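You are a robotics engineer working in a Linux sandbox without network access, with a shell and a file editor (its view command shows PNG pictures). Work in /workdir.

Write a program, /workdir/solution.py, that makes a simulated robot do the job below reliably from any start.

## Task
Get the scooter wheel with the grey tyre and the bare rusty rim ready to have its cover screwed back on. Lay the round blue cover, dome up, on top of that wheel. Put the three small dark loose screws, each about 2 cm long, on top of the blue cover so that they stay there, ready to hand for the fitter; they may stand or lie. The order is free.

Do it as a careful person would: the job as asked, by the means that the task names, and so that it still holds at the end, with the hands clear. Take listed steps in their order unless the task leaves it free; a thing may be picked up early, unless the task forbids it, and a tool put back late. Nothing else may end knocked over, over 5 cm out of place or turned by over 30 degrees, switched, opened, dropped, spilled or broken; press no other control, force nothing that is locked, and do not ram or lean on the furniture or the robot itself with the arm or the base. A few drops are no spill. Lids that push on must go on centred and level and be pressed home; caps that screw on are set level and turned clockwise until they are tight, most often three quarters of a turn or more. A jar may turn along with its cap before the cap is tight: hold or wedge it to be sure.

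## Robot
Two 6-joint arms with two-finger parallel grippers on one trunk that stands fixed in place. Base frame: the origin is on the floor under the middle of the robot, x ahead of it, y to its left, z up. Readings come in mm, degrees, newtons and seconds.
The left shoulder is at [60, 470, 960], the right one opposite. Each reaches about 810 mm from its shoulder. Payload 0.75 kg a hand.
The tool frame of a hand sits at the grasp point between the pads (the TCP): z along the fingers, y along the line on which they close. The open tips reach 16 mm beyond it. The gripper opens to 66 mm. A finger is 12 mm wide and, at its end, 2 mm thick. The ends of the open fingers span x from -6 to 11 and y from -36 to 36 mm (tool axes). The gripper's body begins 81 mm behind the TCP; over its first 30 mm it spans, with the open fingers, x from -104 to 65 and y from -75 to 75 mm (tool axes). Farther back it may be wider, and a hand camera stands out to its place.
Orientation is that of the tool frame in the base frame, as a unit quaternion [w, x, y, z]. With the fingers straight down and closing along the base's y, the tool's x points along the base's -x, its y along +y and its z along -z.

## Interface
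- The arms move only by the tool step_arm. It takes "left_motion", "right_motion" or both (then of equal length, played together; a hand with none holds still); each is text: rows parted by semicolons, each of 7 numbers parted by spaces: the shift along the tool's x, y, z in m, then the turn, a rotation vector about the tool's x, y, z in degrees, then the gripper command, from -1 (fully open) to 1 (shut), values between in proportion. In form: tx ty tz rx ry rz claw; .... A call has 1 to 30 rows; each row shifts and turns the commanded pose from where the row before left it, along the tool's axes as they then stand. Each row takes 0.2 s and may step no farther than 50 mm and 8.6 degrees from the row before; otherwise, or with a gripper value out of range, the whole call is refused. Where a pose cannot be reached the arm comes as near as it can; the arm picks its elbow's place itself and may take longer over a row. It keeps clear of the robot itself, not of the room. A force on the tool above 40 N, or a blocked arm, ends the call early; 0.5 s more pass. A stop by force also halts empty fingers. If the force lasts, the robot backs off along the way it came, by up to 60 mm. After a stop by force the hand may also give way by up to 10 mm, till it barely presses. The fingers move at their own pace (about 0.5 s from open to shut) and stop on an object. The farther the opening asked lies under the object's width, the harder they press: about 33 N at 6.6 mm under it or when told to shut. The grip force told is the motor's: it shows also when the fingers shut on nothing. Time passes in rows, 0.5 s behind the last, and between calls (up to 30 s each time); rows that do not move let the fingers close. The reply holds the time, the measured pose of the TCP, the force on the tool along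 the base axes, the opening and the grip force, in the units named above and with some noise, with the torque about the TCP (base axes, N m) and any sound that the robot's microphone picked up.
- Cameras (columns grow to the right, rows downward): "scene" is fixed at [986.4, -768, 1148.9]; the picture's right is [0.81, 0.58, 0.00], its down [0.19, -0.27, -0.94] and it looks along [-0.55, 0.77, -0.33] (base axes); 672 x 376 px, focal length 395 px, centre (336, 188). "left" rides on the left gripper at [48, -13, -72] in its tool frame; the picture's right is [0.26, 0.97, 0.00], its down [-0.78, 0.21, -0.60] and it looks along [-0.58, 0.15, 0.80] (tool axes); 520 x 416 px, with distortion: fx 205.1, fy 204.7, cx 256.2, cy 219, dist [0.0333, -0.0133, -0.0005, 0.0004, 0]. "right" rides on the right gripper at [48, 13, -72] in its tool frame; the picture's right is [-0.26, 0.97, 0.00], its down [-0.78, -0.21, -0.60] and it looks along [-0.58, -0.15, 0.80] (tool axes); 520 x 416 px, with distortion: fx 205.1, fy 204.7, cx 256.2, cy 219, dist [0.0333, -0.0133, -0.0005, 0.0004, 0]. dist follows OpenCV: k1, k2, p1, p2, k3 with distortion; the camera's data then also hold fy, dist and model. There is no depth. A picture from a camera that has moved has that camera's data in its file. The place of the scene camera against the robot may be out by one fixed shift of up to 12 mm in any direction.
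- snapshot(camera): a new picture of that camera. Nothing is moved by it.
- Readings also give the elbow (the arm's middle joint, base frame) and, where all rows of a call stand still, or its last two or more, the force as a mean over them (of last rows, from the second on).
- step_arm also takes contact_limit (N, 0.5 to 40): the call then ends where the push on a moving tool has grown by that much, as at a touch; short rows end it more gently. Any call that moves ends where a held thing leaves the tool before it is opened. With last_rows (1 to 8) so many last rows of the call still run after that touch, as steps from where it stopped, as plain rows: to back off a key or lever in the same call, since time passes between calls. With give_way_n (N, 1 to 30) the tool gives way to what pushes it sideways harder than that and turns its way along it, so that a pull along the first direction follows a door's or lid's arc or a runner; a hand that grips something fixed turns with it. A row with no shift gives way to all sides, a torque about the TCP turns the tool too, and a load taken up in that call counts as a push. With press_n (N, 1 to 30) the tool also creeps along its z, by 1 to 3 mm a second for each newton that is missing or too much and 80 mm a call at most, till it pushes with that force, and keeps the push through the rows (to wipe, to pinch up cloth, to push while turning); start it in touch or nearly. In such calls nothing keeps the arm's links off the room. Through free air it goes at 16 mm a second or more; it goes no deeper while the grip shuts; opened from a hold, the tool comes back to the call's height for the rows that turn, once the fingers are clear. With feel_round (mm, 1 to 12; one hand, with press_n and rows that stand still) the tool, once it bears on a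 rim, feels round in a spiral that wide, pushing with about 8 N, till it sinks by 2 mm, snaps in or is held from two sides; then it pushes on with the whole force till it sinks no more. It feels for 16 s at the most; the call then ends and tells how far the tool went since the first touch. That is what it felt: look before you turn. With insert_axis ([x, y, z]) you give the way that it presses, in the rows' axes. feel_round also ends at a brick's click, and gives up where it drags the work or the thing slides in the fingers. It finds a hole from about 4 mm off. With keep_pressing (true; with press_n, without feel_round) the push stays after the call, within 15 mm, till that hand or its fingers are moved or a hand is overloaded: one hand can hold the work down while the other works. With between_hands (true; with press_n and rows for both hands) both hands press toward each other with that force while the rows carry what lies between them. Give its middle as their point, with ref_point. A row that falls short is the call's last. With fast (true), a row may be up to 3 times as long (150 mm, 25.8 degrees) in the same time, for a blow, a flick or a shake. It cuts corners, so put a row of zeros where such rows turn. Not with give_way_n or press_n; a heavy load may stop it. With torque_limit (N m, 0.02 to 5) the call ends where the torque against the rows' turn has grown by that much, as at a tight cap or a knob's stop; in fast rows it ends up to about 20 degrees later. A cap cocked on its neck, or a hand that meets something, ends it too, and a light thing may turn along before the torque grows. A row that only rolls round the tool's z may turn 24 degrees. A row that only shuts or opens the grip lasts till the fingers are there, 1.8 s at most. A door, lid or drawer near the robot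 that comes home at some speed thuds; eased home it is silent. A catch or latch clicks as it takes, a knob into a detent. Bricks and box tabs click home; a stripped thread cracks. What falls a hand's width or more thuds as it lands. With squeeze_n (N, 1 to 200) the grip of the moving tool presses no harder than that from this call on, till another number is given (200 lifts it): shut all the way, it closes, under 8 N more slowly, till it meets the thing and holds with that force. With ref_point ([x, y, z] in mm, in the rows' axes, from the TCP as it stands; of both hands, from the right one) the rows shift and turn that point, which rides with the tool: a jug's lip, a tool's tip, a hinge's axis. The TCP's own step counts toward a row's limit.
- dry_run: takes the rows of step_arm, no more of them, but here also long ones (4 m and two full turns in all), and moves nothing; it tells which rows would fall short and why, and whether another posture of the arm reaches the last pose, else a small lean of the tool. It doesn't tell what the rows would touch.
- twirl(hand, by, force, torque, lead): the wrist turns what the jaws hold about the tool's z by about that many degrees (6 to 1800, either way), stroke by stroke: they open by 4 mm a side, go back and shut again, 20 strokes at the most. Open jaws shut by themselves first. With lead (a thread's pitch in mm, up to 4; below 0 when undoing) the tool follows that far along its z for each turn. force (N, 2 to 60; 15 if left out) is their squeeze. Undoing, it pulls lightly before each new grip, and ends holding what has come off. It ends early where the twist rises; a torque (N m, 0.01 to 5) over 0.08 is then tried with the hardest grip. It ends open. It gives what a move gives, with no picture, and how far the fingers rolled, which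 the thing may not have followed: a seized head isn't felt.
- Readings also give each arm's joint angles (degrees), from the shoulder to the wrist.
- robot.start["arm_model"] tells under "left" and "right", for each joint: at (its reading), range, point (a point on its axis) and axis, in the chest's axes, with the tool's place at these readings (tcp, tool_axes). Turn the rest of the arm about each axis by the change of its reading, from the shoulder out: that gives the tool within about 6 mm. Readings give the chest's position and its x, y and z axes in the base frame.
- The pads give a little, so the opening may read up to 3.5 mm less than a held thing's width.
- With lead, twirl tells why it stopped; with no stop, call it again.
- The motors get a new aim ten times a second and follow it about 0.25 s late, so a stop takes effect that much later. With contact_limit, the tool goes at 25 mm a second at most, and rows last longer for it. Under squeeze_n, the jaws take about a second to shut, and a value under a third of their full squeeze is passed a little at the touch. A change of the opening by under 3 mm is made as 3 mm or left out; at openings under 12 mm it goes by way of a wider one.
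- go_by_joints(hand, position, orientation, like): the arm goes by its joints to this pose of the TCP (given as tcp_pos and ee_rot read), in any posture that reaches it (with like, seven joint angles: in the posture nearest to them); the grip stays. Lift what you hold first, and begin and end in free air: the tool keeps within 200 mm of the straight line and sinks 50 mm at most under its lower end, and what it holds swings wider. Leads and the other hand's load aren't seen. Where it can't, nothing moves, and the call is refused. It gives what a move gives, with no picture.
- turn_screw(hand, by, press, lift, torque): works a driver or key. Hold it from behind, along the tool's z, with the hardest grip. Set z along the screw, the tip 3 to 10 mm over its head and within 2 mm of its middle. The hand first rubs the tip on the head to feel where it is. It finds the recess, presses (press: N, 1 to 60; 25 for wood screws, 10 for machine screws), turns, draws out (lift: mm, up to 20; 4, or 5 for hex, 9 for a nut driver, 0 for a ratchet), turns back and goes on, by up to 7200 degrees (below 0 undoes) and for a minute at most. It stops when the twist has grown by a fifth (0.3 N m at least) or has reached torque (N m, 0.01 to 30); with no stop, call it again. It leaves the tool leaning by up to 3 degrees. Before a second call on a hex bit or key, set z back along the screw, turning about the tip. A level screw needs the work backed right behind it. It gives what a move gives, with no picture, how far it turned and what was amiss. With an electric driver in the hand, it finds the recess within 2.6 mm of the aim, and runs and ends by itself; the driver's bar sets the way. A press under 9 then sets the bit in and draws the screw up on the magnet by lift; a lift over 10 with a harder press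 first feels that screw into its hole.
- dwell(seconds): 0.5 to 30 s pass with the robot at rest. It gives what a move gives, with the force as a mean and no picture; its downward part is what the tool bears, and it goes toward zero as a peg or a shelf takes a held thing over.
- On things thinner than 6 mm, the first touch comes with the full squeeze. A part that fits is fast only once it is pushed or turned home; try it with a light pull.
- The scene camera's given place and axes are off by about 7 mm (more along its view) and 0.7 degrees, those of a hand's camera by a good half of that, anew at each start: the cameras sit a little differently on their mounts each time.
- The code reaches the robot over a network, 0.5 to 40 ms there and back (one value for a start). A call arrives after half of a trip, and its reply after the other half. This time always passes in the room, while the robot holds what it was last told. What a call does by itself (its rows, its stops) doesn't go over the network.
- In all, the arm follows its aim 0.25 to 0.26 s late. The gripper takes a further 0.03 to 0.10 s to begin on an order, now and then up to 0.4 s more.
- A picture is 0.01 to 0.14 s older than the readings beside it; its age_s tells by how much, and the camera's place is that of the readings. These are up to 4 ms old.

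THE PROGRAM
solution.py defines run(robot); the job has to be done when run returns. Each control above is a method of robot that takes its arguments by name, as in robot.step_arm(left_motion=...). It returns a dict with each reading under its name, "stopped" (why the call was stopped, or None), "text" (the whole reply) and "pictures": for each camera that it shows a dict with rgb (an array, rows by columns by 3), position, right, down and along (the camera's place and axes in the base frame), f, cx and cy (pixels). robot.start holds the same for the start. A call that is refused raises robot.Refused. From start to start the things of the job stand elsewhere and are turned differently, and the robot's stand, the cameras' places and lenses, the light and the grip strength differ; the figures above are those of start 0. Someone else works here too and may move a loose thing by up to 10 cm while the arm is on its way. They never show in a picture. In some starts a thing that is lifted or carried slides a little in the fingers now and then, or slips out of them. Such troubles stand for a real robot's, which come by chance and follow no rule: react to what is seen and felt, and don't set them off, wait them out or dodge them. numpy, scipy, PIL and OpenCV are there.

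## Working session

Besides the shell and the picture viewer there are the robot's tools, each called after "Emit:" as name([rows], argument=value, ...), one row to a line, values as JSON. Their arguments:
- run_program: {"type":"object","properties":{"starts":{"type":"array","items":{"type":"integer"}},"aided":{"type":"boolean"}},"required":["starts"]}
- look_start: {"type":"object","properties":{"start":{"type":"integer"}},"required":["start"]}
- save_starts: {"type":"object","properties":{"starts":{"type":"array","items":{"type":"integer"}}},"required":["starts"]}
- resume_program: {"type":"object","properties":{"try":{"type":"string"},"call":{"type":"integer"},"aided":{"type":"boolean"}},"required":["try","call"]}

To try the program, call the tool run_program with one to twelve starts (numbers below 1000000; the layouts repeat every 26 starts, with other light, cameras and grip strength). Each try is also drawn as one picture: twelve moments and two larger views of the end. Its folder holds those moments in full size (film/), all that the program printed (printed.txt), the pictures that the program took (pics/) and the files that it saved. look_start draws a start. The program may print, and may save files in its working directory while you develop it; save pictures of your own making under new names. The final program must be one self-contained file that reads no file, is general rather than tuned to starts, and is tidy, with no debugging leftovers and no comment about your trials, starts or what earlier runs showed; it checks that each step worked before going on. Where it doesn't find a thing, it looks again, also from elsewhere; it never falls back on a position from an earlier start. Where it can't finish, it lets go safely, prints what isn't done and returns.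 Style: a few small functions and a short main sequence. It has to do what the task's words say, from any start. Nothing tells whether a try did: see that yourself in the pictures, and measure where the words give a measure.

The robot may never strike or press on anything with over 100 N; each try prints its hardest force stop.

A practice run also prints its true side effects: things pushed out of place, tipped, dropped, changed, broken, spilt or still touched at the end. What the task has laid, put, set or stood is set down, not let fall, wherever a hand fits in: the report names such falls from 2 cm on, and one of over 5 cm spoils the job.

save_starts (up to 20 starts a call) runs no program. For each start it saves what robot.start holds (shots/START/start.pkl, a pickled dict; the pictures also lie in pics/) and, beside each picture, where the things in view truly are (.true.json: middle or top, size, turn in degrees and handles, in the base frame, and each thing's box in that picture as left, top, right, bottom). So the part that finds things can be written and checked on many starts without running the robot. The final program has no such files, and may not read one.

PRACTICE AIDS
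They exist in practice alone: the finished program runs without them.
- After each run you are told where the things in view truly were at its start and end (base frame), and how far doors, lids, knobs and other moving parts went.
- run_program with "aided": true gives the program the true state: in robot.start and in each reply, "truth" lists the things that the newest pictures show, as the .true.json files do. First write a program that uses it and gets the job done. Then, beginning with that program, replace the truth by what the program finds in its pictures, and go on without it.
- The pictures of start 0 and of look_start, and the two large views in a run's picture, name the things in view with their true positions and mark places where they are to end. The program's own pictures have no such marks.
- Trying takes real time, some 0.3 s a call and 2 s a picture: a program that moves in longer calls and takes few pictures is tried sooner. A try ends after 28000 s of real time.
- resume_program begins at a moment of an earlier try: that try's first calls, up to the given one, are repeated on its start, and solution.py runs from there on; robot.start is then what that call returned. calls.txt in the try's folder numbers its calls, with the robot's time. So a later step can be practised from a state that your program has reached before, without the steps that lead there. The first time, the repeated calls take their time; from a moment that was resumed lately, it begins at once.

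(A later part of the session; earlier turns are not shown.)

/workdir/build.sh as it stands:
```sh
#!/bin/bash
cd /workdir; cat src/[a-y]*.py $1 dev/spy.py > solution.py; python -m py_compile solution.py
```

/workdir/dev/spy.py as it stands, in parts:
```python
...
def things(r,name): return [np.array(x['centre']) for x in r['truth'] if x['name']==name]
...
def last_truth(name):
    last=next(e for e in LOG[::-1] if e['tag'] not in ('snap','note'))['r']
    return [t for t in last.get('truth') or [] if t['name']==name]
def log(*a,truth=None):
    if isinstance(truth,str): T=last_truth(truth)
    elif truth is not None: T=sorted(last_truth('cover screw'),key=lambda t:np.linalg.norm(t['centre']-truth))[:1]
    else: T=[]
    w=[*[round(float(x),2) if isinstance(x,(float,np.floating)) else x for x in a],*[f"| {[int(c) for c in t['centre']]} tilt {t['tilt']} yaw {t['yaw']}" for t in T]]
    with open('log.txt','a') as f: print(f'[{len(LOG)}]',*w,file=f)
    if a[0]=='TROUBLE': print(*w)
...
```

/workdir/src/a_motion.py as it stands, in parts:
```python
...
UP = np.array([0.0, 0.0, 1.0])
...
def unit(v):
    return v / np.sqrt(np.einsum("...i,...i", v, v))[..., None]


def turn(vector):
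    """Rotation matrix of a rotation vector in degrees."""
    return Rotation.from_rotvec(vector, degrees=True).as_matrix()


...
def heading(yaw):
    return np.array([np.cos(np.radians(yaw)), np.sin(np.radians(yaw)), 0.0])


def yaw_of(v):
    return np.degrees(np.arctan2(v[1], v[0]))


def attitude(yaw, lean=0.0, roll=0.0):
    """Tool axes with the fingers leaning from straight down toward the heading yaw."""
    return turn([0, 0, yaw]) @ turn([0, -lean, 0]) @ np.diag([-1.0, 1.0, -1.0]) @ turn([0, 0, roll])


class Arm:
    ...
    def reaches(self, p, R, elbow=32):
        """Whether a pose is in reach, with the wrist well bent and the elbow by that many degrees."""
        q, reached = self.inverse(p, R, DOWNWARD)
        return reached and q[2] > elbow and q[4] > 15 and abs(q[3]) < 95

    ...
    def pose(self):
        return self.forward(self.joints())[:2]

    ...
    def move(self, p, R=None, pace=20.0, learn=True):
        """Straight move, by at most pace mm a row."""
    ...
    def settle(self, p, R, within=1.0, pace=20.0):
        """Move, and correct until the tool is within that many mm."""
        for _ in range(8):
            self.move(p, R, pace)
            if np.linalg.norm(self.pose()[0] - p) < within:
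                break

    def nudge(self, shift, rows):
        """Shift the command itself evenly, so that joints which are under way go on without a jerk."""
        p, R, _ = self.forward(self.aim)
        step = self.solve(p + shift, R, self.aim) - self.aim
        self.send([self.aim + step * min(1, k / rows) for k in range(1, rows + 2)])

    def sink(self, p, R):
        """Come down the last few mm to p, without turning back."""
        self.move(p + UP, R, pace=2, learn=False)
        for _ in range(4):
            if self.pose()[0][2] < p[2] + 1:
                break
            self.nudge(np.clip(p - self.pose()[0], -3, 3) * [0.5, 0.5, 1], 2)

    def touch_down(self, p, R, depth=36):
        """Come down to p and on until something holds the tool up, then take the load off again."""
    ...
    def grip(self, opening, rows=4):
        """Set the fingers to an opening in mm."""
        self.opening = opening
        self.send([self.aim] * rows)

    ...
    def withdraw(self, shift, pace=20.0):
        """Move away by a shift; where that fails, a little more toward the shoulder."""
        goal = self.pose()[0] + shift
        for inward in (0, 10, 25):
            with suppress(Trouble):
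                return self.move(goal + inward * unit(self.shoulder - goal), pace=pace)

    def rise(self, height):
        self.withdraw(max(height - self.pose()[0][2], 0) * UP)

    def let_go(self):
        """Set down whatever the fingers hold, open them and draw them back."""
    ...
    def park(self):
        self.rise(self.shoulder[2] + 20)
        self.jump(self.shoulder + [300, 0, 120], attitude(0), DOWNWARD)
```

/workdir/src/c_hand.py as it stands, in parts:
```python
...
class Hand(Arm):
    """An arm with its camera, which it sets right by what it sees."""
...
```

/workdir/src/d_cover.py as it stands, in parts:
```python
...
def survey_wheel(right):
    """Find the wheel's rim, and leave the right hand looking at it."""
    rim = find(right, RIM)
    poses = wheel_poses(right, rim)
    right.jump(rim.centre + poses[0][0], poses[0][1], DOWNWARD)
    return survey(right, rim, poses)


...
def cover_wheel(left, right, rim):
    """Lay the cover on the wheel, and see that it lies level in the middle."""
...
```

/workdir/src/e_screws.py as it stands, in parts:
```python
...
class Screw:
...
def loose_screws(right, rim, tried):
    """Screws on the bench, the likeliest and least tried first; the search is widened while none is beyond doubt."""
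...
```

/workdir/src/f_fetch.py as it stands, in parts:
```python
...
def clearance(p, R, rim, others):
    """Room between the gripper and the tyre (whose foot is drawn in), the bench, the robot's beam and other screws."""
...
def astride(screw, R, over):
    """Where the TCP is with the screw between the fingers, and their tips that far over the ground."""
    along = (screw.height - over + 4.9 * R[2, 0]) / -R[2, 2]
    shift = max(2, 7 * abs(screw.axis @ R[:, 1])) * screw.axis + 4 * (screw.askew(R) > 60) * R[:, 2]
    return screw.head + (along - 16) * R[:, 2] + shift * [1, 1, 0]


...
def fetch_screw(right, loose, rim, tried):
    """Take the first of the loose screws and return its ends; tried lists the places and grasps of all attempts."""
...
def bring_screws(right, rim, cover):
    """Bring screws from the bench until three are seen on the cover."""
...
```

```bash
cd /workdir; cat src/e_screws.py src/f_fetch.py
```

```text
WHEEL_HEIGHT = 90.0  # of the rim over the bench
PROFILE = [0, 45, 75, 80, 133], [18, 15, 11, 7, 0]  # of the laid cover: radii, and its heights there over the rim
# The ways in which a screw can rest: the height of its head, and the direction from head to tip.
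POSTURES = [(17.0, -UP), (3.0, UP)] + [(6.0, unit(heading(yaw) - 0.2 * UP)) for yaw in range(0, 360, 15)]
# Tours of places to look for screws from, about the rim's middle, each place with the hand's best heading and lean.
ROWS = [[([x, y, 60], 10, 0) for x in np.linspace(-190, 130, 8)] for y in (-300, -410, -210)]
ROUND_TYRE = [(258 * heading(yaw) - 38 * UP, yaw + 180, 35) for yaw in range(-122, -57, 8)]
TOURS = [ROWS[0], ROUND_TYRE, *ROWS[1:]]


@dataclass
class Screw:
    head: np.ndarray
    height: float
    axis: np.ndarray
    likeness: float

    def stands(self):
        return self.height > 10

    def askew(self, R):
        """By how many degrees it is out of square with the fingers of a tool with these axes."""
        return np.degrees(np.arcsin(min(abs(self.axis @ R[:, 1]) / 0.98, 1)))

    def ends(self):
        return np.array([self.head, self.head + 15 * self.axis])


def screw_outline(origin, heads, axis):
    """Outlines of screws as seen from origin: points, outward normals, and which of the points show."""
    sight = unit(heads - origin)[:, None]
    side = unit(np.cross(sight, axis) + 1e-9)
    along, cos = np.cross(side, sight), np.abs(sight @ axis)[..., None]
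    sin = np.sqrt(1.000001 - cos ** 2)
    depth, length = np.hypot(6 * cos, 2.6 * sin), 17 * sin + 2.7 * cos
    angle, place = np.radians(np.arange(10, 360, 20))[:, None], np.repeat(np.linspace(5, 16, 5), 2)[:, None]
    edge, x, y = np.tile([1, -1], 5)[:, None] * side, np.sin(angle) * side, np.cos(angle) * along
    points = np.concatenate([6 * x + depth * y, place * axis + 2.7 * edge, 17 * axis + 2.7 * cos * along], 1)
    shown = np.concatenate([(np.cos(angle) < 0.85) | (length < depth), place * sin > depth, length > depth + 1], 1)
    return heads[:, None] + points, np.concatenate([unit(depth * x + 6 * y), edge, along], 1), shown[..., 0]


@lru_cache(maxsize=1)
def screw_cues(view):
    """The direction of the edges in a view, as a doubled angle so that their sign plays no part, and its redness."""
    light = cv2.GaussianBlur(np.log(view.rgb + 4).mean(-1), (0, 0), 0.4)
    redness = cv2.GaussianBlur(np.log(view.rgb + 20) @ np.float32([1, -0.5, -0.5]), (0, 0), 1)
    y, x = np.gradient(np.array([light, 6 * redness]), axis=(1, 2))
    edges = np.stack([x * x - y * y, 2 * x * y], -1).sum(0) / ((x * x + y * y).sum(0) + 0.004)[..., None]
    return edges, redness


def all_round(values, normals, seen):
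    """The means of values along outlines, less what comes from one side alone, as it does at a shadow's edge."""
    weights = seen / np.maximum(seen.sum(1, keepdims=True), 1)
    mean = (weights * np.nan_to_num(values)).sum(1)
    spread = weights * np.nan_to_num(values - mean[:, None])
    return mean - np.abs((spread * normals).sum(1)) - np.abs((spread * normals ** 2).sum(1))


def screw_likeness(view, heads, axis):
    """For each place of a screw's head, how well its outline shows, redder within; NaN where the view doesn't tell."""
    (edges, redness), places, likeness = screw_cues(view), heads.reshape(-1, 3), np.full(heads.shape[:-1], np.nan)
    visible = np.isfinite(sample(redness, view.project(heads.reshape(len(heads), -1, 3)))).ravel()
    in_view = np.flatnonzero(visible & (np.linalg.norm(places - view.origin, axis=1) < 270))
    for first in range(0, len(in_view), 5000):
        some = in_view[first:first + 5000]
        points, normals, shown = screw_outline(view.origin, places[some], axis)
        on = view.project(points)
        out = view.project(points + normals) - on
        normals = unit(out + 1e-9) @ [1, 1j]
        shape = (sample(edges, on) @ [1, -1j] * normals ** 2).real
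        colour = np.tanh((sample(redness, on - 2.2 * out) - sample(redness, on + 1.2 * out)) / 0.05)
        seen = shown & np.isfinite(shape + colour)
        fit = all_round(0.55 * shape + 0.45 * colour, normals, seen)
        likeness.flat[some] = np.where(seen.sum(1) > 0.7 * shown.sum(1), fit, np.nan)
    return likeness


def evidence(view, bench, height, axis):
    """How like a screw in one posture each place on the bench is, weighted by the view's closeness, and the weights."""
    likeness = screw_likeness(view, bench + height * UP, axis)
    weight = np.isfinite(likeness) * np.minimum((240 / np.linalg.norm(bench - view.origin, axis=-1)) ** 2, 3.5)
    return weight * cv2.dilate(np.nan_to_num(likeness), np.ones((3, 3))), weight


def likely_screws(sums, bench, rim):
    """The screws that the evidence summed up for each posture speaks for."""
    maps, screws = sums[:, 0] / np.maximum(sums[:, 1] + 0.3, 3), []
    best = cv2.blur(maps.max(0), (2, 2)) * (np.linalg.norm((bench - rim.centre)[..., :2], axis=-1) > 202)
    while best.max() > 0.17 and len(screws) < 8:
        at = np.unravel_index(best.argmax(), best.shape)
        height, axis = POSTURES[maps[:, at[0], at[1]].argmax()]
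        screws.append(Screw(bench[at] + height * UP, height, axis, best[at]))
        best[np.linalg.norm(bench - bench[at], axis=-1) < 20] = 0
    return screws


def pinpoint(view, screw, reach, swing=12):
    """The screw where it best fits a close view, at its height and up to reach mm and swing degrees from before."""
    for half, pitch, angles in ((reach, 0.8, range(-swing, swing + 1, 12)), (0.9, 0.3, (-5, 0, 5))):
        fits = []
        for axis in [turn(angle * UP) @ screw.axis for angle in ((0,) if screw.stands() else angles)]:
            heads = level_grid(screw.head + 4 * (screw.axis - axis), half, pitch)
            likeness = np.nan_to_num(screw_likeness(view, heads, axis))
            fits.append(Screw(heads.reshape(-1, 3)[likeness.argmax()], screw.height, axis, likeness.max()))
        screw = max(fits, key=lambda fit: fit.likeness)
    return screw


def without_tyre(view, rim):
    """The view with the wheel blanked out, whose tread is full of small dark shapes."""
    points = np.vstack([replace(rim, radius=radius, centre=rim.centre + height * UP).outline()
                        for radius, height in ((214, -45), (205, -15), (180, 4))])
    return view.blanked([view.project(points[(points - view.origin) @ view.axes[:, 2] > 20])])


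def sweep(right, rim, tour):
    """Views of the bench beside the wheel, from those places of a tour that are in reach."""
    views, right.opening = [], 66
    for place, yaw, lean in tour:
        options = sorted(product(range(-20, 21, 10), range(0, 41, 5)), key=lambda o: abs(o[0]) + abs(o[1] - lean))
        p = rim.centre + place
        R = next((R for R in (attitude(yaw + o[0], o[1]) for o in options) if right.reaches(p, R, 52)), None)
        if R is not None:
            if not views:
                right.move(p * [1, 1, 0] + (rim.centre[2] + 100) * UP, R)
            right.move(p, R)
            views.append(without_tyre(right.look(), rim))
    right.rise(rim.centre[2] + 60)
    return views


def loose_screws(right, rim, tried):
    """Screws on the bench, the likeliest and least tried first; the search is widened while none is beyond doubt."""
    def worth(screw):
        return screw.likeness - 0.06 * sum(np.linalg.norm(screw.head - head) < 25 for head, _ in tried)

    bench = level_grid(rim.centre + [0, -300, -WHEEL_HEIGHT], 240, 1.5)
    sums = np.zeros((len(POSTURES), 2, *bench.shape[:2]), np.float32)
    for tour in TOURS:
        note("sweep", right, rim)
        views = sweep(right, rim, tour)
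        note("swept", right, rim)
        for postures in ([0], range(1, len(POSTURES))):
            for view, k in product(views, postures):
                sums[k] += evidence(view, bench, *POSTURES[k])
            screws = sorted(likely_screws(sums, bench, rim), key=worth, reverse=True)
            log("loose", [(int(100 * s.likeness), int(s.height), true_distance(s.head)) for s in screws[:4]])
            if screws and worth(screws[0]) > 0.42:
                return screws
    return screws


def on_cover(cover, points):
    """The points of the laid cover's surface over or under these."""
    radius = np.linalg.norm((points - cover.centre)[..., :2], axis=-1)
    return points * [1, 1, 0] + (cover.centre[2] + np.interp(radius, *PROFILE))[..., None] * UP


def inspect_cover(right, cover):
    """Maps of where the cover is dark and where dull, from two sides, and the points of its slots and screws."""
    yaw, maps, taken = yaw_of(cover.centre - right.shoulder), [], []
    grid = on_cover(cover, level_grid(cover.centre, 126, 0.7))
    radius = np.linalg.norm((grid - cover.centre)[..., :2], axis=-1)
    for swing in (-20, 20):
        right.jump(cover.centre + 130 * UP - 105 * heading(yaw + swing), attitude(yaw + swing, 28), DOWNWARD)
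        right.grip(66)
        view = right.look()
        red, _, blue = np.moveaxis(np.nan_to_num(sample(view.rgb, view.project(grid)), nan=255), -1, 0)
        dark = cv2.morphologyEx(np.log(blue + 8), cv2.MORPH_BLACKHAT, np.ones((25, 25))) > 0.6
        maps.append(np.uint8([dark, (blue - red < 0.3 * (blue + red + 20)) & (blue < 170)]) * (radius < 120))
        taken.append(grid[dark & (radius < 58)])
    return maps, np.vstack(taken)


def count_screws(maps, bare):
    """How many screws make up the dull patches that the cover didn't have when it was bare."""
    counts = []
    for (_, dull), before in zip(maps, bare):
        new = cv2.morphologyEx(dull & ~cv2.dilate(before.max(0), np.ones((17, 17))), cv2.MORPH_OPEN, np.ones((3, 3)))
        areas = np.bincount(cv2.connectedComponents(cv2.dilate(new, np.ones((5, 5))))[1][new > 0])
        counts.append(int(np.ceil(areas[areas > 60] / 310).sum()))
        log("on cover", areas[1:])
    return max(counts)


GRIPS = np.array([4.0, 10.3, 19.0])  # the fingers' gap on a screw's shank, on its head, and on its two ends
# Points on the half-open fingers, and on the gripper's body and camera, in the tool frame.
FINGERS = np.array([[x * (5 + 0.19 * back), y * (17 + 0.47 * back), 16 - back]
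                    for back, x, y in product(range(0, 98, 6), (-1, 1), (-1, 1))])
BODY = np.array([*product((-104, -60, -20, 65), range(-75, 76, 25), (-81, -111)), *product([65], (-10, 13, 36), [-58])])


def clearance(p, R, rim, others):
    """Room between the gripper and the tyre (whose foot is drawn in), the bench, the robot's beam and other screws."""
    points = p + np.vstack([FINGERS, BODY]) @ R.T
    radius, height = np.linalg.norm((points - rim.centre)[:, :2], axis=1), points[:, 2] - rim.centre[2] + WHEEL_HEIGHT
    tyre = np.maximum(radius - np.interp(height, [0, 25], [200, 217]), height - 96).min()
    screws = [max(np.linalg.norm(points - end, axis=1).min() - 8, 0) for other in others for end in other.ends()]
    return min(tyre, height[len(FINGERS):].min(), points[:, 0].min() - 215, *screws)


def astride(screw, R, over):
    """Where the TCP is with the screw between the fingers, and their tips that far over the ground."""
    along = (screw.height - over + 4.9 * R[2, 0]) / -R[2, 2]
    shift = max(2, 7 * abs(screw.axis @ R[:, 1])) * screw.axis + 4 * (screw.askew(R) > 60) * R[:, 2]
    return screw.head + (along - 16) * R[:, 2] + shift * [1, 1, 0]


def best_in_reach(right, options, shifts):
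    """The best of some scored poses that is in reach, the more gladly if it stays so under all these shifts."""
    trials = [(score - cost, share, p, R) for score, p, R in options for cost, share in ((0, 1), (30, 0.15))]
    for _, share, p, R in sorted(trials, key=lambda trial: -trial[0]):
        if all(right.reaches(p + share * shift, R) for shift in shifts):
            return p, R
    raise Trouble("a screw or its place is out of reach")


def choose_grasp(right, screw, rim, others, failed):
    """Tool axes with room round a screw and the fingers square to it, upright if may be and unlike failed ones."""
    natural, options = yaw_of(screw.head - right.shoulder), []
    for lean, swing in product(range(0, 49, 4), range(-120, 121, 10)):
        R = attitude(natural + swing, lean)
        p = astride(screw, R, 0)
        room = clearance(p, R, rim, others)
        askew = np.interp(screw.askew(R), [0, 20, 45, 55, 63, 72, 85], [0, 2, 8, 45, 45, 22, 14])
        alike = sum(np.linalg.norm(turn_vector(R.T @ axes)) < 18 for axes in failed)
        cost = abs(swing) / 20 + abs(lean - 6) / 4 + askew + 5 * alike - 2 * screw.axis @ heading(natural + swing)
        if room > -4:
            options.append((np.interp(room, [-4, 3, 14], [-60, 6, 28]) - cost, p, R))
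    ahead = heading(natural)
    return best_in_reach(right, options, (-20 * UP, 25 * ahead, -20 * ahead, 145 * UP + 20 * ahead))[1]


def hover(right, screw, R, rim):
    """Come close to a screw, looking for it again on the way; returns it as last seen."""
    right.opening = 30 + 8 * (screw.axis @ R[:, 1]) ** 2
    right.move(screw.head * [1, 1, 0] + (rim.centre[2] + 80) * UP, R)
    for over, reach in ((95, 16), (45, 12)):
        right.move(astride(screw, R, over), R)
        screw = pinpoint(right.look(), screw, reach, 180)
        log("  hover", over, screw.likeness, "S" if screw.stands() else round(yaw_of(screw.axis)), truth=screw.head)
        check(screw.likeness > 0.3, "the screw is not where it was seen")
    return screw


def feel_bench(right, screw, R):
    """Come down astride a screw till the fingers feel the bench; returns the screw at that level."""
    right.move(astride(screw, R, 24), R, pace=6)
    right.touch_down(astride(screw, R, 11), R)
    p, axes = right.pose()
    higher = (p + finger_edges(right.opening, 0) @ axes.T)[..., 2].min() + screw.height - screw.head[2]
    log("  bench", higher, truth=screw.head)
    check(higher < 9, "something is in the way of the fingers")
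    ray = screw.head - p - axes @ right.lens
    return replace(screw, head=screw.head + ray * higher / ray[2])


def straddle(right, screw, R):
    """Bring the fingers round a screw, by sight where it isn't lost in their shadow; returns it as last seen."""
    drift = np.zeros(3)
    for reach in (14, 6, 5, 5, 5, 5):
        seen = pinpoint(right.look(), screw, reach)
        check(seen.likeness > 0.3 or not screw.stands(), "the screw is not between the fingers")
        screw = seen if seen.likeness > 0.42 or screw.stands() else screw
        grasp = astride(screw, R, 8 if screw.stands() else 0.5)
        log("  align", seen.likeness, (grasp - right.pose()[0]) @ R, drift, truth=screw.head)
        if np.all(np.abs((grasp - right.pose()[0]) @ R) < [2.2, 3.5, 2.5]):
            break
        right.settle(grasp - drift + 7 * UP, R, 1.5, pace=6)
        right.sink(grasp - drift, R)
        drift = np.clip(drift + 0.5 * (right.pose()[0] - grasp) * [1, 1, 0], -5, 5)
    return screw


def pick_screw(right, screw, R):
    """Take the screw that is between the fingers; returns its two ends in the tool frame."""
    ends = (screw.ends() - right.pose()[0]) @ R
    right.grip(0, 6)
    gap = right.read("finger_gap")
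    log("  grip", gap, round(screw.askew(R)), truth=screw.head)
    check(np.abs(gap - GRIPS).min() < 1.6, "the fingers have no firm hold on the screw")
    right.move(right.pose()[0] - 25 * R[:, 2], R, pace=6)
    check(right.holds(), "the screw has slipped out")
    ends[:, 1] = (ends[:, 1] - ends[:, 1].mean()) * (gap > 15)
    return ends


def choose_place(right, ends, cover, taken):
    """Tool pose that lays the held screw on a clear part of the dome, its tip uphill so that it cannot roll down."""
    natural, options, taken = yaw_of(cover.centre - right.shoulder), [], KDTree(taken)
    spots = on_cover(cover, level_grid(cover.centre, 45, 3).reshape(-1, 3))
    for lean, swing in product(range(0, 49, 8), range(-100, 101, 10)):
        R = attitude(natural + swing, lean)
        head, tip = ends @ R.T
        ahead = heading(yaw_of(tip - head))
        room = np.minimum(taken.query(spots - 7 * ahead)[0], taken.query(spots + 8 * ahead)[0] + 4)
        aside = np.linalg.norm((spots + 32 * ahead - cover.centre)[:, :2], axis=1)
        stretch = np.linalg.norm(spots - 212 * R[:, 2] + 25 * UP - right.shoulder, axis=1)
        scores = np.minimum(room, 19) - 0.35 * aside - np.interp(stretch, [560, 588, 600], [0, 3, 40])
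        p = spots[scores.argmax()] - (head + tip) / 2 * [1, 1, 0] - min(head[2] - 6, tip[2] - 3) * UP
        options.append((scores.max() - abs(head[2] - tip[2] - 5) - abs(swing) / 25, p, R))
    return best_in_reach(right, options, (-5 * UP, 50 * UP))


def set_screw(right, p, R):
    """Carry the held screw to that pose, lower it until the cover bears it, and let go."""
    right.rise(p[2] + 45)
    midway = (right.pose()[0] + p + 45 * UP) / 2
    out = midway - right.shoulder
    right.move(midway, attitude(yaw_of(out), np.interp(np.linalg.norm(out), [520, 660], [15, 40])))
    for above in (45, 22):
        right.move(p + above * UP, R)
        check(right.holds(), "the screw has slipped out")
    right.touch_down(p + 9 * UP, R)
    log("  down", right.pose()[0] - p, right.read("finger_gap"), p, round(yaw_of(R[:, 2] - R[:, 0])), round(np.degrees(np.arccos(-R[2, 2]))), right.joints()[3:], truth=p)
    right.grip(max(right.read("finger_gap") + 4, 13.5), 3)
    right.grip(right.opening + 6.5, 3)
    right.withdraw(25 * UP, pace=5)
    log("  left", truth=p)


def fetch_screw(right, loose, rim, tried):
    """Take the first of the loose screws and return its ends; tried lists the places and grasps of all attempts."""
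    screw, others = loose[0], [other for other in loose[1:] if other.likeness > 0.3]
    failed = [R for head, grasps in tried for R in grasps if np.linalg.norm(head - screw.head) < 25]
    tried.append((screw.head, grasps := []))
    for _ in range(2):
        R = choose_grasp(right, screw, rim, others, failed)
        log(" grasp", round(yaw_of(-R[:, 0])), round(np.degrees(np.arccos(-R[2, 2]))), clearance(astride(screw, R, 0), R, rim, others), "S" if screw.stands() else round(yaw_of(screw.axis)))
        expected, screw = screw.askew(R), hover(right, screw, R, rim)
        if abs(screw.askew(R) - expected) < 15:
            break
    grasps.append(R)
    return pick_screw(right, straddle(right, feel_bench(right, screw, R), R), R)


def bring_screws(right, rim, cover):
    """Bring screws from the bench until three are seen on the cover."""
    bare, taken = inspect_cover(right, cover)
    tried, brought, count = [], 0, 0
    for _ in range(12):
        try:
            if count >= 3 or not (loose := loose_screws(right, rim, tried)):
                break
            ends = fetch_screw(right, loose, rim, tried)
            brought += 1
            set_screw(right, *choose_place(right, ends, cover, taken))
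        except Trouble as trouble:
            log("TROUBLE", trouble)
            right.let_go()
        right.rise(rim.centre[2] + 80)
        maps, taken = inspect_cover(right, cover)
        count = min(count_screws(maps, bare), brought)
    check(count >= 3, f"only {count} of the three screws are seen on the cover")


def run(robot):
    left, right = Hand(robot, "left"), Hand(robot, "right")
    undone = "the cover is not on the wheel, nor are the screws on the cover"
    try:
        rim = survey_wheel(right)
        cover = cover_wheel(left, right, rim)
        undone = "the screws are not all on the cover"
        bring_screws(right, rim, cover)
    except (Trouble, robot.Refused) as trouble:
        print(f"Not done: {undone} ({trouble}).")
    for hand in (left, right):
        with suppress(Trouble, robot.Refused):
            if hand.holds():
                hand.let_go()
            hand.park()
```

```bash
cd /workdir; cat dev/spy.py; cat dev/x_tyre.py; cat dev/x_far.py; cat dev/sum.py; cat dev/ends.py
```

```text
# ---- practice-only recorder
import pickle, resource
LOG=[]
def keep(e):
    with open('log.pkl','ab') as f: pickle.dump(e,f)
    LOG.append({k:v for k,v in e.items() if k!='pic'})
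class Spy:
    def __init__(s,robot): s._r=robot; s.start=robot.start; s.Refused=robot.Refused; s.last=robot.start; keep(dict(tag='start',r=robot.start))
    def __getattr__(s,name):
        def call(**kw):
            r=getattr(s._r,name)(**kw)
            if name=='snapshot': keep(dict(tag='snap',hand=kw['camera'],r={**s.last,'pictures':None},pic=r['pictures'][kw['camera']],truth=r.get('truth')))
            elif name!='dry_run':
                s.last=r; keep(dict(tag=name,kw=kw,r=r))
                odd=[l[:90] for l in r['text'].split('\n') if 'so far' not in l and l!=r['stopped'] and any(w in l for w in ('reach','sound','stop','slip','left the','heard'))]
                if odd or r['stopped']: log('TROUBLE','!!',len(LOG),str(r['stopped'])[:70],odd)
            return r
        return call
def things(r,name): return [np.array(x['centre']) for x in r['truth'] if x['name']==name]
_run=globals().get('run')
def run(robot):
    np.set_printoptions(precision=1,suppress=True,linewidth=200)
    (globals().get('experiment') or _run)(Spy(robot))
    log('MB',resource.getrusage(resource.RUSAGE_SELF).ru_maxrss//1024,'cpu',resource.getrusage(resource.RUSAGE_SELF).ru_utime)
def last_truth(name):
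    last=next(e for e in LOG[::-1] if e['tag'] not in ('snap','note'))['r']
    return [t for t in last.get('truth') or [] if t['name']==name]
def log(*a,truth=None):
    if isinstance(truth,str): T=last_truth(truth)
    elif truth is not None: T=sorted(last_truth('cover screw'),key=lambda t:np.linalg.norm(t['centre']-truth))[:1]
    else: T=[]
    w=[*[round(float(x),2) if isinstance(x,(float,np.floating)) else x for x in a],*[f"| {[int(c) for c in t['centre']]} tilt {t['tilt']} yaw {t['yaw']}" for t in T]]
    with open('log.txt','a') as f: print(f'[{len(LOG)}]',*w,file=f)
    if a[0]=='TROUBLE': print(*w)
def note(what,hand,*a): keep(dict(tag='note',what=what,offset=hand.offset.copy(),lens=hand.lens.copy(),a=[x.centre if isinstance(x,Disc) else x for x in a]))
def true_distance(p):
    T=[]
    for e in LOG[::-1][:40]:
        T+=[t['centre'] for t in e.get('truth') or [] if t['name']=='cover screw']
    return int(min([np.linalg.norm((np.array(c)-p)[:2]) for c in T],default=-1))


def experiment(robot):
    left, right = Hand(robot, "left"), Hand(robot, "right")
    rim = survey_wheel(right); W = things(robot.start, "scooter wheel")[0]
    rng = np.random.default_rng(int(abs(rim.centre[0]) * 1000) % 9999)
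    def mine(c): return np.r_[(np.array(c) - W + rim.centre)[:2], rim.centre[2] - 84]
    def true_near(p):
        t = min(last_truth("cover screw"), key=lambda t: np.linalg.norm(mine(t["centre"]) - p), default=None)
        return (mine(t["centre"]), t) if t and np.linalg.norm(mine(t["centre"]) - p) < 90 else (p, None)
    def radius(p): return round(np.linalg.norm((p - rim.centre)[:2]))
    def put(ends, at, axis_yaw):
        best = None
        for lean, yaw, roll in product((4, 12), range(-60, 121, 10), (0,) if abs((ends[1] - ends[0])[2]) < 11 else (-22, 22)):
            R = turn(roll * heading(yaw)) @ attitude(yaw, lean); head, tip = ends @ R.T
            p = at - (head + tip) / 2 * [1, 1, 0] - (min(head[2], tip[2] + 3) - 7) * UP
            s = abs(unit((tip - head)[:2]) @ heading(axis_yaw)[:2]) + min(clearance(p, R, rim, []), 8) / 8
            if (not best or s > best[0]) and right.reaches(p, R) and right.reaches(p + 160 * UP, R): best = s, p, R
        _, p, R = best
        right.rise(rim.centre[2] + 60); right.move(p * [1, 1, 0] + (rim.centre[2] + 60) * UP, attitude(30, 10)); right.move(p + 60 * UP, R); right.settle(p + 12 * UP, R, 2, pace=6); right.sink(p, R)
        right.grip(24); right.withdraw(40 * UP, pace=6)
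    def push(at, goal):
        p, t = true_near(at); inward = heading(yaw_of(rim.centre - p)); R = attitude(yaw_of(inward), 40)
        s = Screw(p - 26 * inward, 6.0, -UP, 1); right.opening = 7
        right.rise(rim.centre[2] + 20); right.move(astride(s, R, 70), R); right.move(astride(s, R, 24), R, pace=6); right.touch_down(astride(s, R, 11), R)
        for _ in range(40):
            right.nudge(3 * inward + 0.25 * UP, 2); p, t = true_near(p)
            if radius(p) <= goal or radius(right.pose()[0]) < 232: break
        right.withdraw(-40 * R[:, 2], pace=8); right.rise(rim.centre[2] + 80)
        return true_near(p)[0]
    def put_back(goal):
        p, R = right.pose(); c, t = true_near(p + 14 * R[:, 2]); a = np.clip(yaw_of(c - rim.centre) + rng.uniform(-8, 8), -120, -80)
        Q = turn((a + 180 + rng.uniform(-20, 20) - yaw_of(R[:, 2])) * UP); tip = p + 14 * R[:, 2]
        at = lambda r: rim.centre * [1, 1, 0] + r * heading(a) + (tip[2] - 2) * UP - 14 * Q @ R[:, 2]
        right.move(at(radius(tip)) + 4 * UP, Q @ R, pace=6); right.settle(at(goal + 12), Q @ R, 2, pace=5)
        for _ in range(10):
            c, t = true_near(right.pose()[0] + 14 * right.pose()[1][:, 2])
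            if radius(c) <= goal or abs(right.read('contact_force')).max() > 27: break
            right.nudge(-2.5 * heading(a), 2)
        right.grip(24); right.withdraw(-40 * R[:, 2], pace=8); right.rise(rim.centre[2] + 80)
        return true_near(c)[0]
    ends = None; parked = [np.array([x, max(rim.centre[1] - 465, -520), rim.centre[2] - 84]) for x in (430, 480)]
    for k, spot in enumerate((*parked, None)):
        for _ in range(3):
            try:
                loose = [s for s in loose_screws(right, rim, [(c, []) for c in parked for _ in range(9)]) if s.head[1] > parked[0][1] + 35]
                ends = fetch_screw(right, loose, rim, [])
                if spot is not None: put(ends, spot, 0); right.rise(rim.centre[2] + 80)
                break
            except Trouble as t:
                log("trouble", t); right.let_go(); right.rise(rim.centre[2] + 80)
    story, tried = [], []
    for cycle in range(8):
        try:
            if ends is not None:
                a = rng.uniform(-115, -76); at = rim.centre + 268 * heading(a) - 84 * UP
                if at[0] > 590: at = rim.centre + 268 * heading(a - 12) - 84 * UP
                put(ends, at, a + 90 + rng.uniform(-20, 20)); p = push(at, rng.uniform(219, 230)); tried = []
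        except Trouble as t:
            log("TROUBLE", "harness", t); break
        ends = None
        found = [s for s in loose_screws(right, rim, tried + [(c, []) for c in parked for _ in range(9)]) if s.head[1] > parked[0][1] + 35]
        if not found: story.append(f"r{radius(p)} unseen"); break
        s = found[0]
        line = f"r{radius(p)}/{radius(s.head)} {'S' if s.stands() else round(np.degrees(np.arccos(s.axis @ heading(yaw_of(rim.centre - s.head)))))} L{s.likeness:.2f} d{np.linalg.norm((s.head - p)[:2]):.0f} "
        try:
            ends = fetch_screw(right, [s], rim, tried); line += "GOT"
        except Trouble as t:
            c = true_near(right.pose()[0] + 14 * right.pose()[1][:, 2])[0]; held = "end to end" in str(t)
            line += f"drawn r{radius(c)}" if held else str(t)[:36]
            try:
                if held and right.holds() and cycle % 4 != 3: p = put_back(rng.uniform(218, 230)); tried = []
                else: right.let_go(); p = true_near(c if held else p)[0]; right.rise(rim.centre[2] + 80)
            except Trouble as t:
                line += " (harness)"; right.let_go(); p = true_near(c)[0]; right.rise(rim.centre[2] + 80)
        story.append(line); log("story", line)
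    log("TROUBLE", " | ".join(story))


def experiment(robot):
    left, right = Hand(robot, "left"), Hand(robot, "right")
    rim = survey_wheel(right); W = things(robot.start, "scooter wheel")[0]
    cover = cover_wheel(left, right, rim); bare, taken = inspect_cover(right, cover)
    rng = np.random.default_rng(int(abs(rim.centre[0]) * 1000) % 9999)
    def mine(c): return np.r_[(np.array(c) - W + rim.centre)[:2], rim.centre[2] - 84]
    def far(p): return round(np.linalg.norm((p - right.shoulder)[:2]))
    def put(ends, at):
        options = []
        for lean, swing in product(range(20, 49, 4), (-10, 0, 10)):
            R = attitude(yaw_of(at - right.shoulder) + swing, lean); head, tip = ends @ R.T
            options.append((rng.random(), at - (head + tip) / 2 * [1, 1, 0] - (min(head[2], tip[2] + 3) - 7) * UP, R))
        p, R = best_in_reach(right, options, (100 * UP, -5 * UP))
        right.rise(rim.centre[2] + 60); right.move(p * [1, 1, 0] + (rim.centre[2] + 60) * UP - 30 * heading(yaw_of(at - right.shoulder)), R); right.move(p + 40 * UP, R); right.touch_down(p + 12 * UP, R)
        right.grip(24); right.withdraw(-50 * R[:, 2], pace=6); right.rise(rim.centre[2] + 80)
    story, tried, ends = [], [], None
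    for cycle in range(9):
        try:
            loose = loose_screws(right, rim, tried)
            if not loose: story.append("unseen"); break
            s = max([s for s in loose if s.likeness > 0.3] or loose, key=lambda s: far(s.head)) if cycle > 1 else loose[0]
            story.append(f"d{far(s.head)} h{s.height:.0f} L{s.likeness:.2f}")
            ends = fetch_screw(right, [s], rim, tried); story[-1] += " GOT"
            if cycle < 2: set_screw(right, *choose_place(right, ends, cover, taken)); right.rise(rim.centre[2] + 80); maps, taken = inspect_cover(right, cover); continue
            while True:
                at = right.shoulder * [1, 1, 0] + rng.uniform(680, 712) * heading(rng.uniform(-10, 35)) + (rim.centre[2] - 84) * UP; d = (at - rim.centre)[:2]
                if np.linalg.norm(d) > 245 and np.linalg.norm(d - [242, -321]) > 100 and d[1] > -420 and d[0] < 215: break
            put(ends, at); tried = []
        except Trouble as t:
            story[-1] += " " + str(t)[:45]; right.let_go(); right.rise(rim.centre[2] + 80)
        log("story", story[-1])
    log("TROUBLE", " | ".join(story))
"""true end state of every try of a run, from the newest truth of each picture"""
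exec(open('/workdir/dev/load.py').read())
import os,re
for d in sorted(glob.glob(f'/workdir/runs/{sys.argv[1]}_*'),key=lambda d:int(d.split('start')[-1])):
    run=os.path.basename(d); L,S=snaps(run); W=things(L[0]['r'],'scooter wheel')[0]
    T=[e.get('truth') or (e.get('r') or {}).get('truth') or [] for e in L if e['tag']!='note']
    C=[t for x in T for t in x if t['name']=='wheel cover'][-1]
    best=next(([np.array(t['centre']) for t in x if t['name']=='cover screw' and t['centre'][2]>812] for x in T[::-1][:12] if sum(t['name']=='cover screw' and t['centre'][2]>812 for t in x)==3),[])
    txt=open(d+'/log.txt').read(); oc=re.findall(r'on cover (.*)',txt)[-2:]
    print(run,'cover',(np.array(C['centre'])-W-[0,0,50]).astype(int),'r',[int(np.linalg.norm((b-C['centre'])[:2])) for b in best] or 'NOT 3',*oc,'troubles',txt.count('TROUBLE'),'t',int(L[-1]['r']['time']))
"""montage of the program's last hand-camera picture of each try"""
import glob,sys,cv2,numpy as np
ims=[]
for d in sorted(sum((glob.glob(f'/workdir/runs/{p}') for p in sys.argv[1:]),[]),key=lambda d:int(d.split('start')[-1])):
    im=cv2.imread(sorted(glob.glob(d+'/pics/*right.png'))[-1]); 
    b=(im[...,0].astype(int)-im[...,2]>70); ys,xs=np.nonzero(b[:260]); x=int(np.clip(np.median(xs),150,370)) if len(xs) else 260
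    im=im[20:260,x-150:x+150].copy(); cv2.putText(im,d.split('start')[-1],(4,18),0,0.6,(0,255,255),2); ims.append(im)
c=min(len(ims),4 if len(ims)>9 else 3)
while len(ims)%c: ims.append(0*ims[0])
cv2.imwrite('/workdir/dev/z.png',np.vstack([np.hstack(ims[i:i+c]) for i in range(0,len(ims),c)]))
```

```bash
cd /workdir; cat > dev/x_ends.py <<'EOF'


def experiment(robot):
    left, right = Hand(robot, "left"), Hand(robot, "right")
    rim = survey_wheel(right); W = things(robot.start, "scooter wheel")[0]
    cover = cover_wheel(left, right, rim)
    rng = np.random.default_rng(int(abs(rim.centre[0]) * 1000) % 9999)
    def mine(c): return np.r_[(np.array(c) - W + rim.centre)[:2], rim.centre[2] - 84]
    def true_near(p):
        t = min(last_truth("cover screw"), key=lambda t: np.linalg.norm(mine(t["centre"]) - p), default=None)
        return (mine(t["centre"]), t) if t and np.linalg.norm(mine(t["centre"]) - p) < 90 else (p, None)
    def radius(p): return round(np.linalg.norm((p - rim.centre)[:2]))
    def put(ends, at, axis_yaw):
        best = None
        for lean, yaw, roll in product((4, 12), range(-60, 121, 10), (0,) if abs((ends[1] - ends[0])[2]) < 11 else (-22, 22)):
            R = turn(roll * heading(yaw)) @ attitude(yaw, lean); head, tip = ends @ R.T
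            p = at - (head + tip) / 2 * [1, 1, 0] - (min(head[2], tip[2] + 3) - 7) * UP
            s = abs(unit((tip - head)[:2]) @ heading(axis_yaw)[:2]) + min(clearance(p, R, rim, []), 8) / 8
            if (not best or s > best[0]) and right.reaches(p, R) and right.reaches(p + 160 * UP, R): best = s, p, R
        _, p, R = best
        right.rise(rim.centre[2] + 60); right.move(p * [1, 1, 0] + (rim.centre[2] + 60) * UP, attitude(30, 10)); right.move(p + 60 * UP, R); right.settle(p + 12 * UP, R, 2, pace=6); right.sink(p, R)
        right.grip(24); right.withdraw(40 * UP, pace=6)
    def push(at, goal):
        p, t = true_near(at); inward = heading(yaw_of(rim.centre - p)); R = attitude(yaw_of(inward), 40)
        s = Screw(p - 26 * inward, 6.0, -UP, 1); right.opening = 7
        right.rise(rim.centre[2] + 20); right.move(astride(s, R, 70), R); right.move(astride(s, R, 24), R, pace=6); right.touch_down(astride(s, R, 11), R)
        for _ in range(40):
            right.nudge(3 * inward + 0.25 * UP, 2); p, t = true_near(p)
            if radius(p) <= goal or radius(right.pose()[0]) < 232: break
        right.withdraw(-40 * R[:, 2], pace=8); right.rise(rim.centre[2] + 80)
        return true_near(p)[0]
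    done = []
    for a in (-84, -100, -116):
        try:
            loose = [s for s in loose_screws(right, rim, [(c, []) for c in done for _ in range(9)]) if all(np.linalg.norm((s.head - c)[:2]) > 25 for c in done)]
            ends = fetch_screw(right, loose, rim, [])
            at = rim.centre + 262 * heading(a) - 84 * UP
            put(ends, at, a + 90 + rng.uniform(-15, 15)); done.append(push(at, rng.uniform(222, 238)))
            log("story placed", radius(done[-1]))
        except Trouble as t:
            log("harness trouble", t); right.let_go(); right.rise(rim.centre[2] + 80)
    log("story BEGIN")
    try: bring_screws(right, rim, cover)
    except Trouble as t: log("TROUBLE", "END", t)
    right.park()
EOF
./build.sh dev/x_ends.py
```

```text
(no output)
```

Emit:
run_program(starts=[2,7,11,16], aided=true)

```text
start 2: the program crashed; ended at 456 s after 295 calls; force stops 0; side effects: none; picture: runs/034_start2/film.png
truly, at the start (base frame, mm): wheel cover middle [500.0, 240.0, 901.0], turned -90.0 degrees; scooter wheel middle [470.0, -70.0, 767.0], turned -90.0 degrees; cover screw middle [420.0, -310.0, 730.0], turned -108.0 degrees; cover screw middle [345.0, -319.0, 730.0], turned -91.0 degrees; cover screw middle [466.0, -419.0, 730.0], turned 93.0 degrees; spark plug middle [641.0, 551.0, 926.0], turned -90.0 degrees; old engine middle [686.0, 744.0, 852.0], turned -90.0 degrees; hammer middle [786.0, -177.0, 861.0], turned -93.0 degrees; brake drum middle [712.0, -391.0, 738.0], turned -90.0 degrees
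truly, at the end (base frame, mm): wheel cover middle [468.0, -68.0, 817.0], turned -78.0 degrees; scooter wheel middle [470.0, -70.0, 767.0], turned -90.0 degrees; cover screw middle [431.0, -292.0, 725.0], turned 57.0 degrees; brake drum middle [712.0, -391.0, 738.0], turned -90.0 degrees; hammer middle [786.0, -177.0, 861.0], turned -93.0 degrees; screwdriver middle [724.0, 65.0, 865.0], turned 6.0 degrees; gear shaft middle [875.0, -424.0, 742.0], turned -90.0 degrees; spark plug middle [641.0, 551.0, 926.0], turned -90.0 degrees; crankcase half middle [701.0, -585.0, 759.0], turned -90.0 degrees; grease tin middle [500.0, 240.0, 809.0], turned -90.0 degrees; wheel axle middle [973.0, -178.0, 931.0], turned to 0.0 degrees (shut 0.0, open 360.0); axle nut middle [980.0, -176.0, 964.0], turned -89.0 degrees; clutch cover middle [456.0, -667.0, 740.0], turned -90.0 degrees
truly, parts that move: wheel axle turns from 0 (shut) to 360 (open) degrees: 0 at the start, 0 to 0 on the way, 0 at the end
Traceback (most recent call last):
  File "solution.py", line 1050, in run
    (globals().get('experiment') or _run)(Spy(robot))
    ~~~~~~~~~~~~~~~~~~~~~~~~~~~~~~~~~~~~~^^^^^^^^^^^^
  File "solution.py", line 1016, in experiment
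    ends = fetch_screw(right, loose, rim, [])
  File "solution.py", line 933, in fetch_screw
    screw, others = loose[0], [other for other in loose[1:] if other.likeness > 0.3]
                    ~~~~~^^^
IndexError: list index out of range

start 7: the program ran to its end; ended at 717 s after 464 calls; force stops 0; side effects: none; picture: runs/034_start7/film.png
truly, at the start (base frame, mm): wheel cover middle [550.0, 340.0, 901.0], turned -90.0 degrees; scooter wheel middle [520.0, 30.0, 767.0], turned -90.0 degrees; cover screw middle [516.0, -233.0, 730.0], turned 141.0 degrees; cover screw middle [442.0, -210.0, 730.0], turned -170.0 degrees; cover screw middle [592.0, -287.0, 730.0], turned 142.0 degrees; spark plug middle [691.0, 651.0, 926.0], turned -90.0 degrees; old engine middle [736.0, 844.0, 852.0], turned -90.0 degrees
truly, at the end (base frame, mm): wheel cover middle [518.0, 32.0, 817.0], turned -69.0 degrees; scooter wheel middle [520.0, 30.0, 767.0], turned -90.0 degrees; cover screw middle [484.0, 30.0, 830.0], turned 136.0 degrees; cover screw middle [537.0, 67.0, 830.0], turned -178.0 degrees; cover screw middle [496.0, 8.0, 830.0], turned 157.0 degrees; grease tin middle [550.0, 340.0, 809.0], turned -90.0 degrees; clutch cover middle [506.0, -567.0, 740.0], turned -90.0 degrees; spark plug middle [691.0, 651.0, 926.0], turned -90.0 degrees; clutch bell middle [509.0, -686.0, 740.0], turned -90.0 degrees
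truly, parts that move: wheel axle turns from 0 (shut) to 360 (open) degrees: 0 at the start, 0 to 0 on the way, 0 at the end

start 11: the program ran to its end; ended at 2383 s after 1274 calls; force stops 0; side effects: none; picture: runs/034_start11/film.png
truly, at the start (base frame, mm): wheel cover middle [550.0, 290.0, 901.0], turned -90.0 degrees; scooter wheel middle [520.0, -20.0, 767.0], turned -90.0 degrees; cover screw middle [469.0, -259.0, 730.0], turned 74.0 degrees; cover screw middle [403.0, -296.0, 730.0], turned -55.0 degrees; cover screw middle [542.0, -338.0, 730.0], turned 113.0 degrees; spark plug middle [691.0, 601.0, 926.0], turned -90.0 degrees; old engine middle [736.0, 794.0, 852.0], turned -90.0 degrees
truly, at the end (base frame, mm): wheel cover middle [517.0, -18.0, 817.0], turned -71.0 degrees; scooter wheel middle [520.0, -20.0, 767.0], turned -90.0 degrees; cover screw middle [477.0, -227.0, 725.0], turned -11.0 degrees; grease tin middle [550.0, 290.0, 809.0], turned -90.0 degrees; spark plug middle [691.0, 601.0, 926.0], turned -90.0 degrees; clutch cover middle [506.0, -617.0, 740.0], turned -90.0 degrees
truly, parts that move: wheel axle turns from 0 (shut) to 360 (open) degrees: 0 at the start, 0 to 0 on the way, 0 at the end
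TROUBLE a screw or its place is out of reach
TROUBLE a screw or its place is out of reach
TROUBLE a screw or its place is out of reach
TROUBLE a screw or its place is out of reach
TROUBLE a screw or its place is out of reach
TROUBLE a screw or its place is out of reach
TROUBLE a screw or its place is out of reach
TROUBLE a screw or its place is out of reach
TROUBLE a screw or its place is out of reach
TROUBLE a screw or its place is out of reach
TROUBLE END only 2 of the three screws are seen on the cover

start 16: the program crashed; ended at 448 s after 279 calls; force stops 0; side effects: none; picture: runs/034_start16/film.png
truly, at the start (base frame, mm): wheel cover middle [600.0, 340.0, 901.0], turned -90.0 degrees; scooter wheel middle [570.0, 30.0, 767.0], turned -90.0 degrees; cover screw middle [588.0, -221.0, 730.0], turned 31.0 degrees; cover screw middle [523.0, -232.0, 730.0], turned -103.0 degrees; cover screw middle [683.0, -255.0, 730.0], turned 145.0 degrees; spark plug middle [741.0, 651.0, 926.0], turned -90.0 degrees
truly, at the end (base frame, mm): wheel cover middle [568.0, 33.0, 817.0], turned -65.0 degrees; scooter wheel middle [570.0, 30.0, 767.0], turned -90.0 degrees; cover screw middle [584.0, -195.0, 730.0], turned 31.0 degrees; cover screw middle [591.0, -210.0, 725.0], turned 97.0 degrees; cover screw middle [530.0, -197.0, 725.0], turned -89.0 degrees; brake drum middle [812.0, -291.0, 738.0], turned -90.0 degrees; hammer middle [886.0, -77.0, 861.0], turned -93.0 degrees; screwdriver middle [824.0, 165.0, 865.0], turned 6.0 degrees; gear shaft middle [975.0, -324.0, 742.0], turned -90.0 degrees; crankcase half middle [801.0, -485.0, 759.0], turned -90.0 degrees; grease tin middle [600.0, 340.0, 809.0], turned -90.0 degrees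; wheel axle middle [1073.0, -78.0, 931.0], turned to 0.0 degrees (shut 0.0, open 360.0); spark plug middle [741.0, 651.0, 926.0], turned -90.0 degrees; axle nut middle [1080.0, -76.0, 964.0], turned -89.0 degrees
truly, parts that move: wheel axle turns from 0 (shut) to 360 (open) degrees: 0 at the start, 0 to 0 on the way, 0 at the end
Traceback (most recent call last):
  File "solution.py", line 1050, in run
    (globals().get('experiment') or _run)(Spy(robot))
    ~~~~~~~~~~~~~~~~~~~~~~~~~~~~~~~~~~~~~^^^^^^^^^^^^
  File "solution.py", line 1016, in experiment
    ends = fetch_screw(right, loose, rim, [])
  File "solution.py", line 933, in fetch_screw
    screw, others = loose[0], [other for other in loose[1:] if other.likeness > 0.3]
                    ~~~~~^^^
IndexError: list index out of range
```

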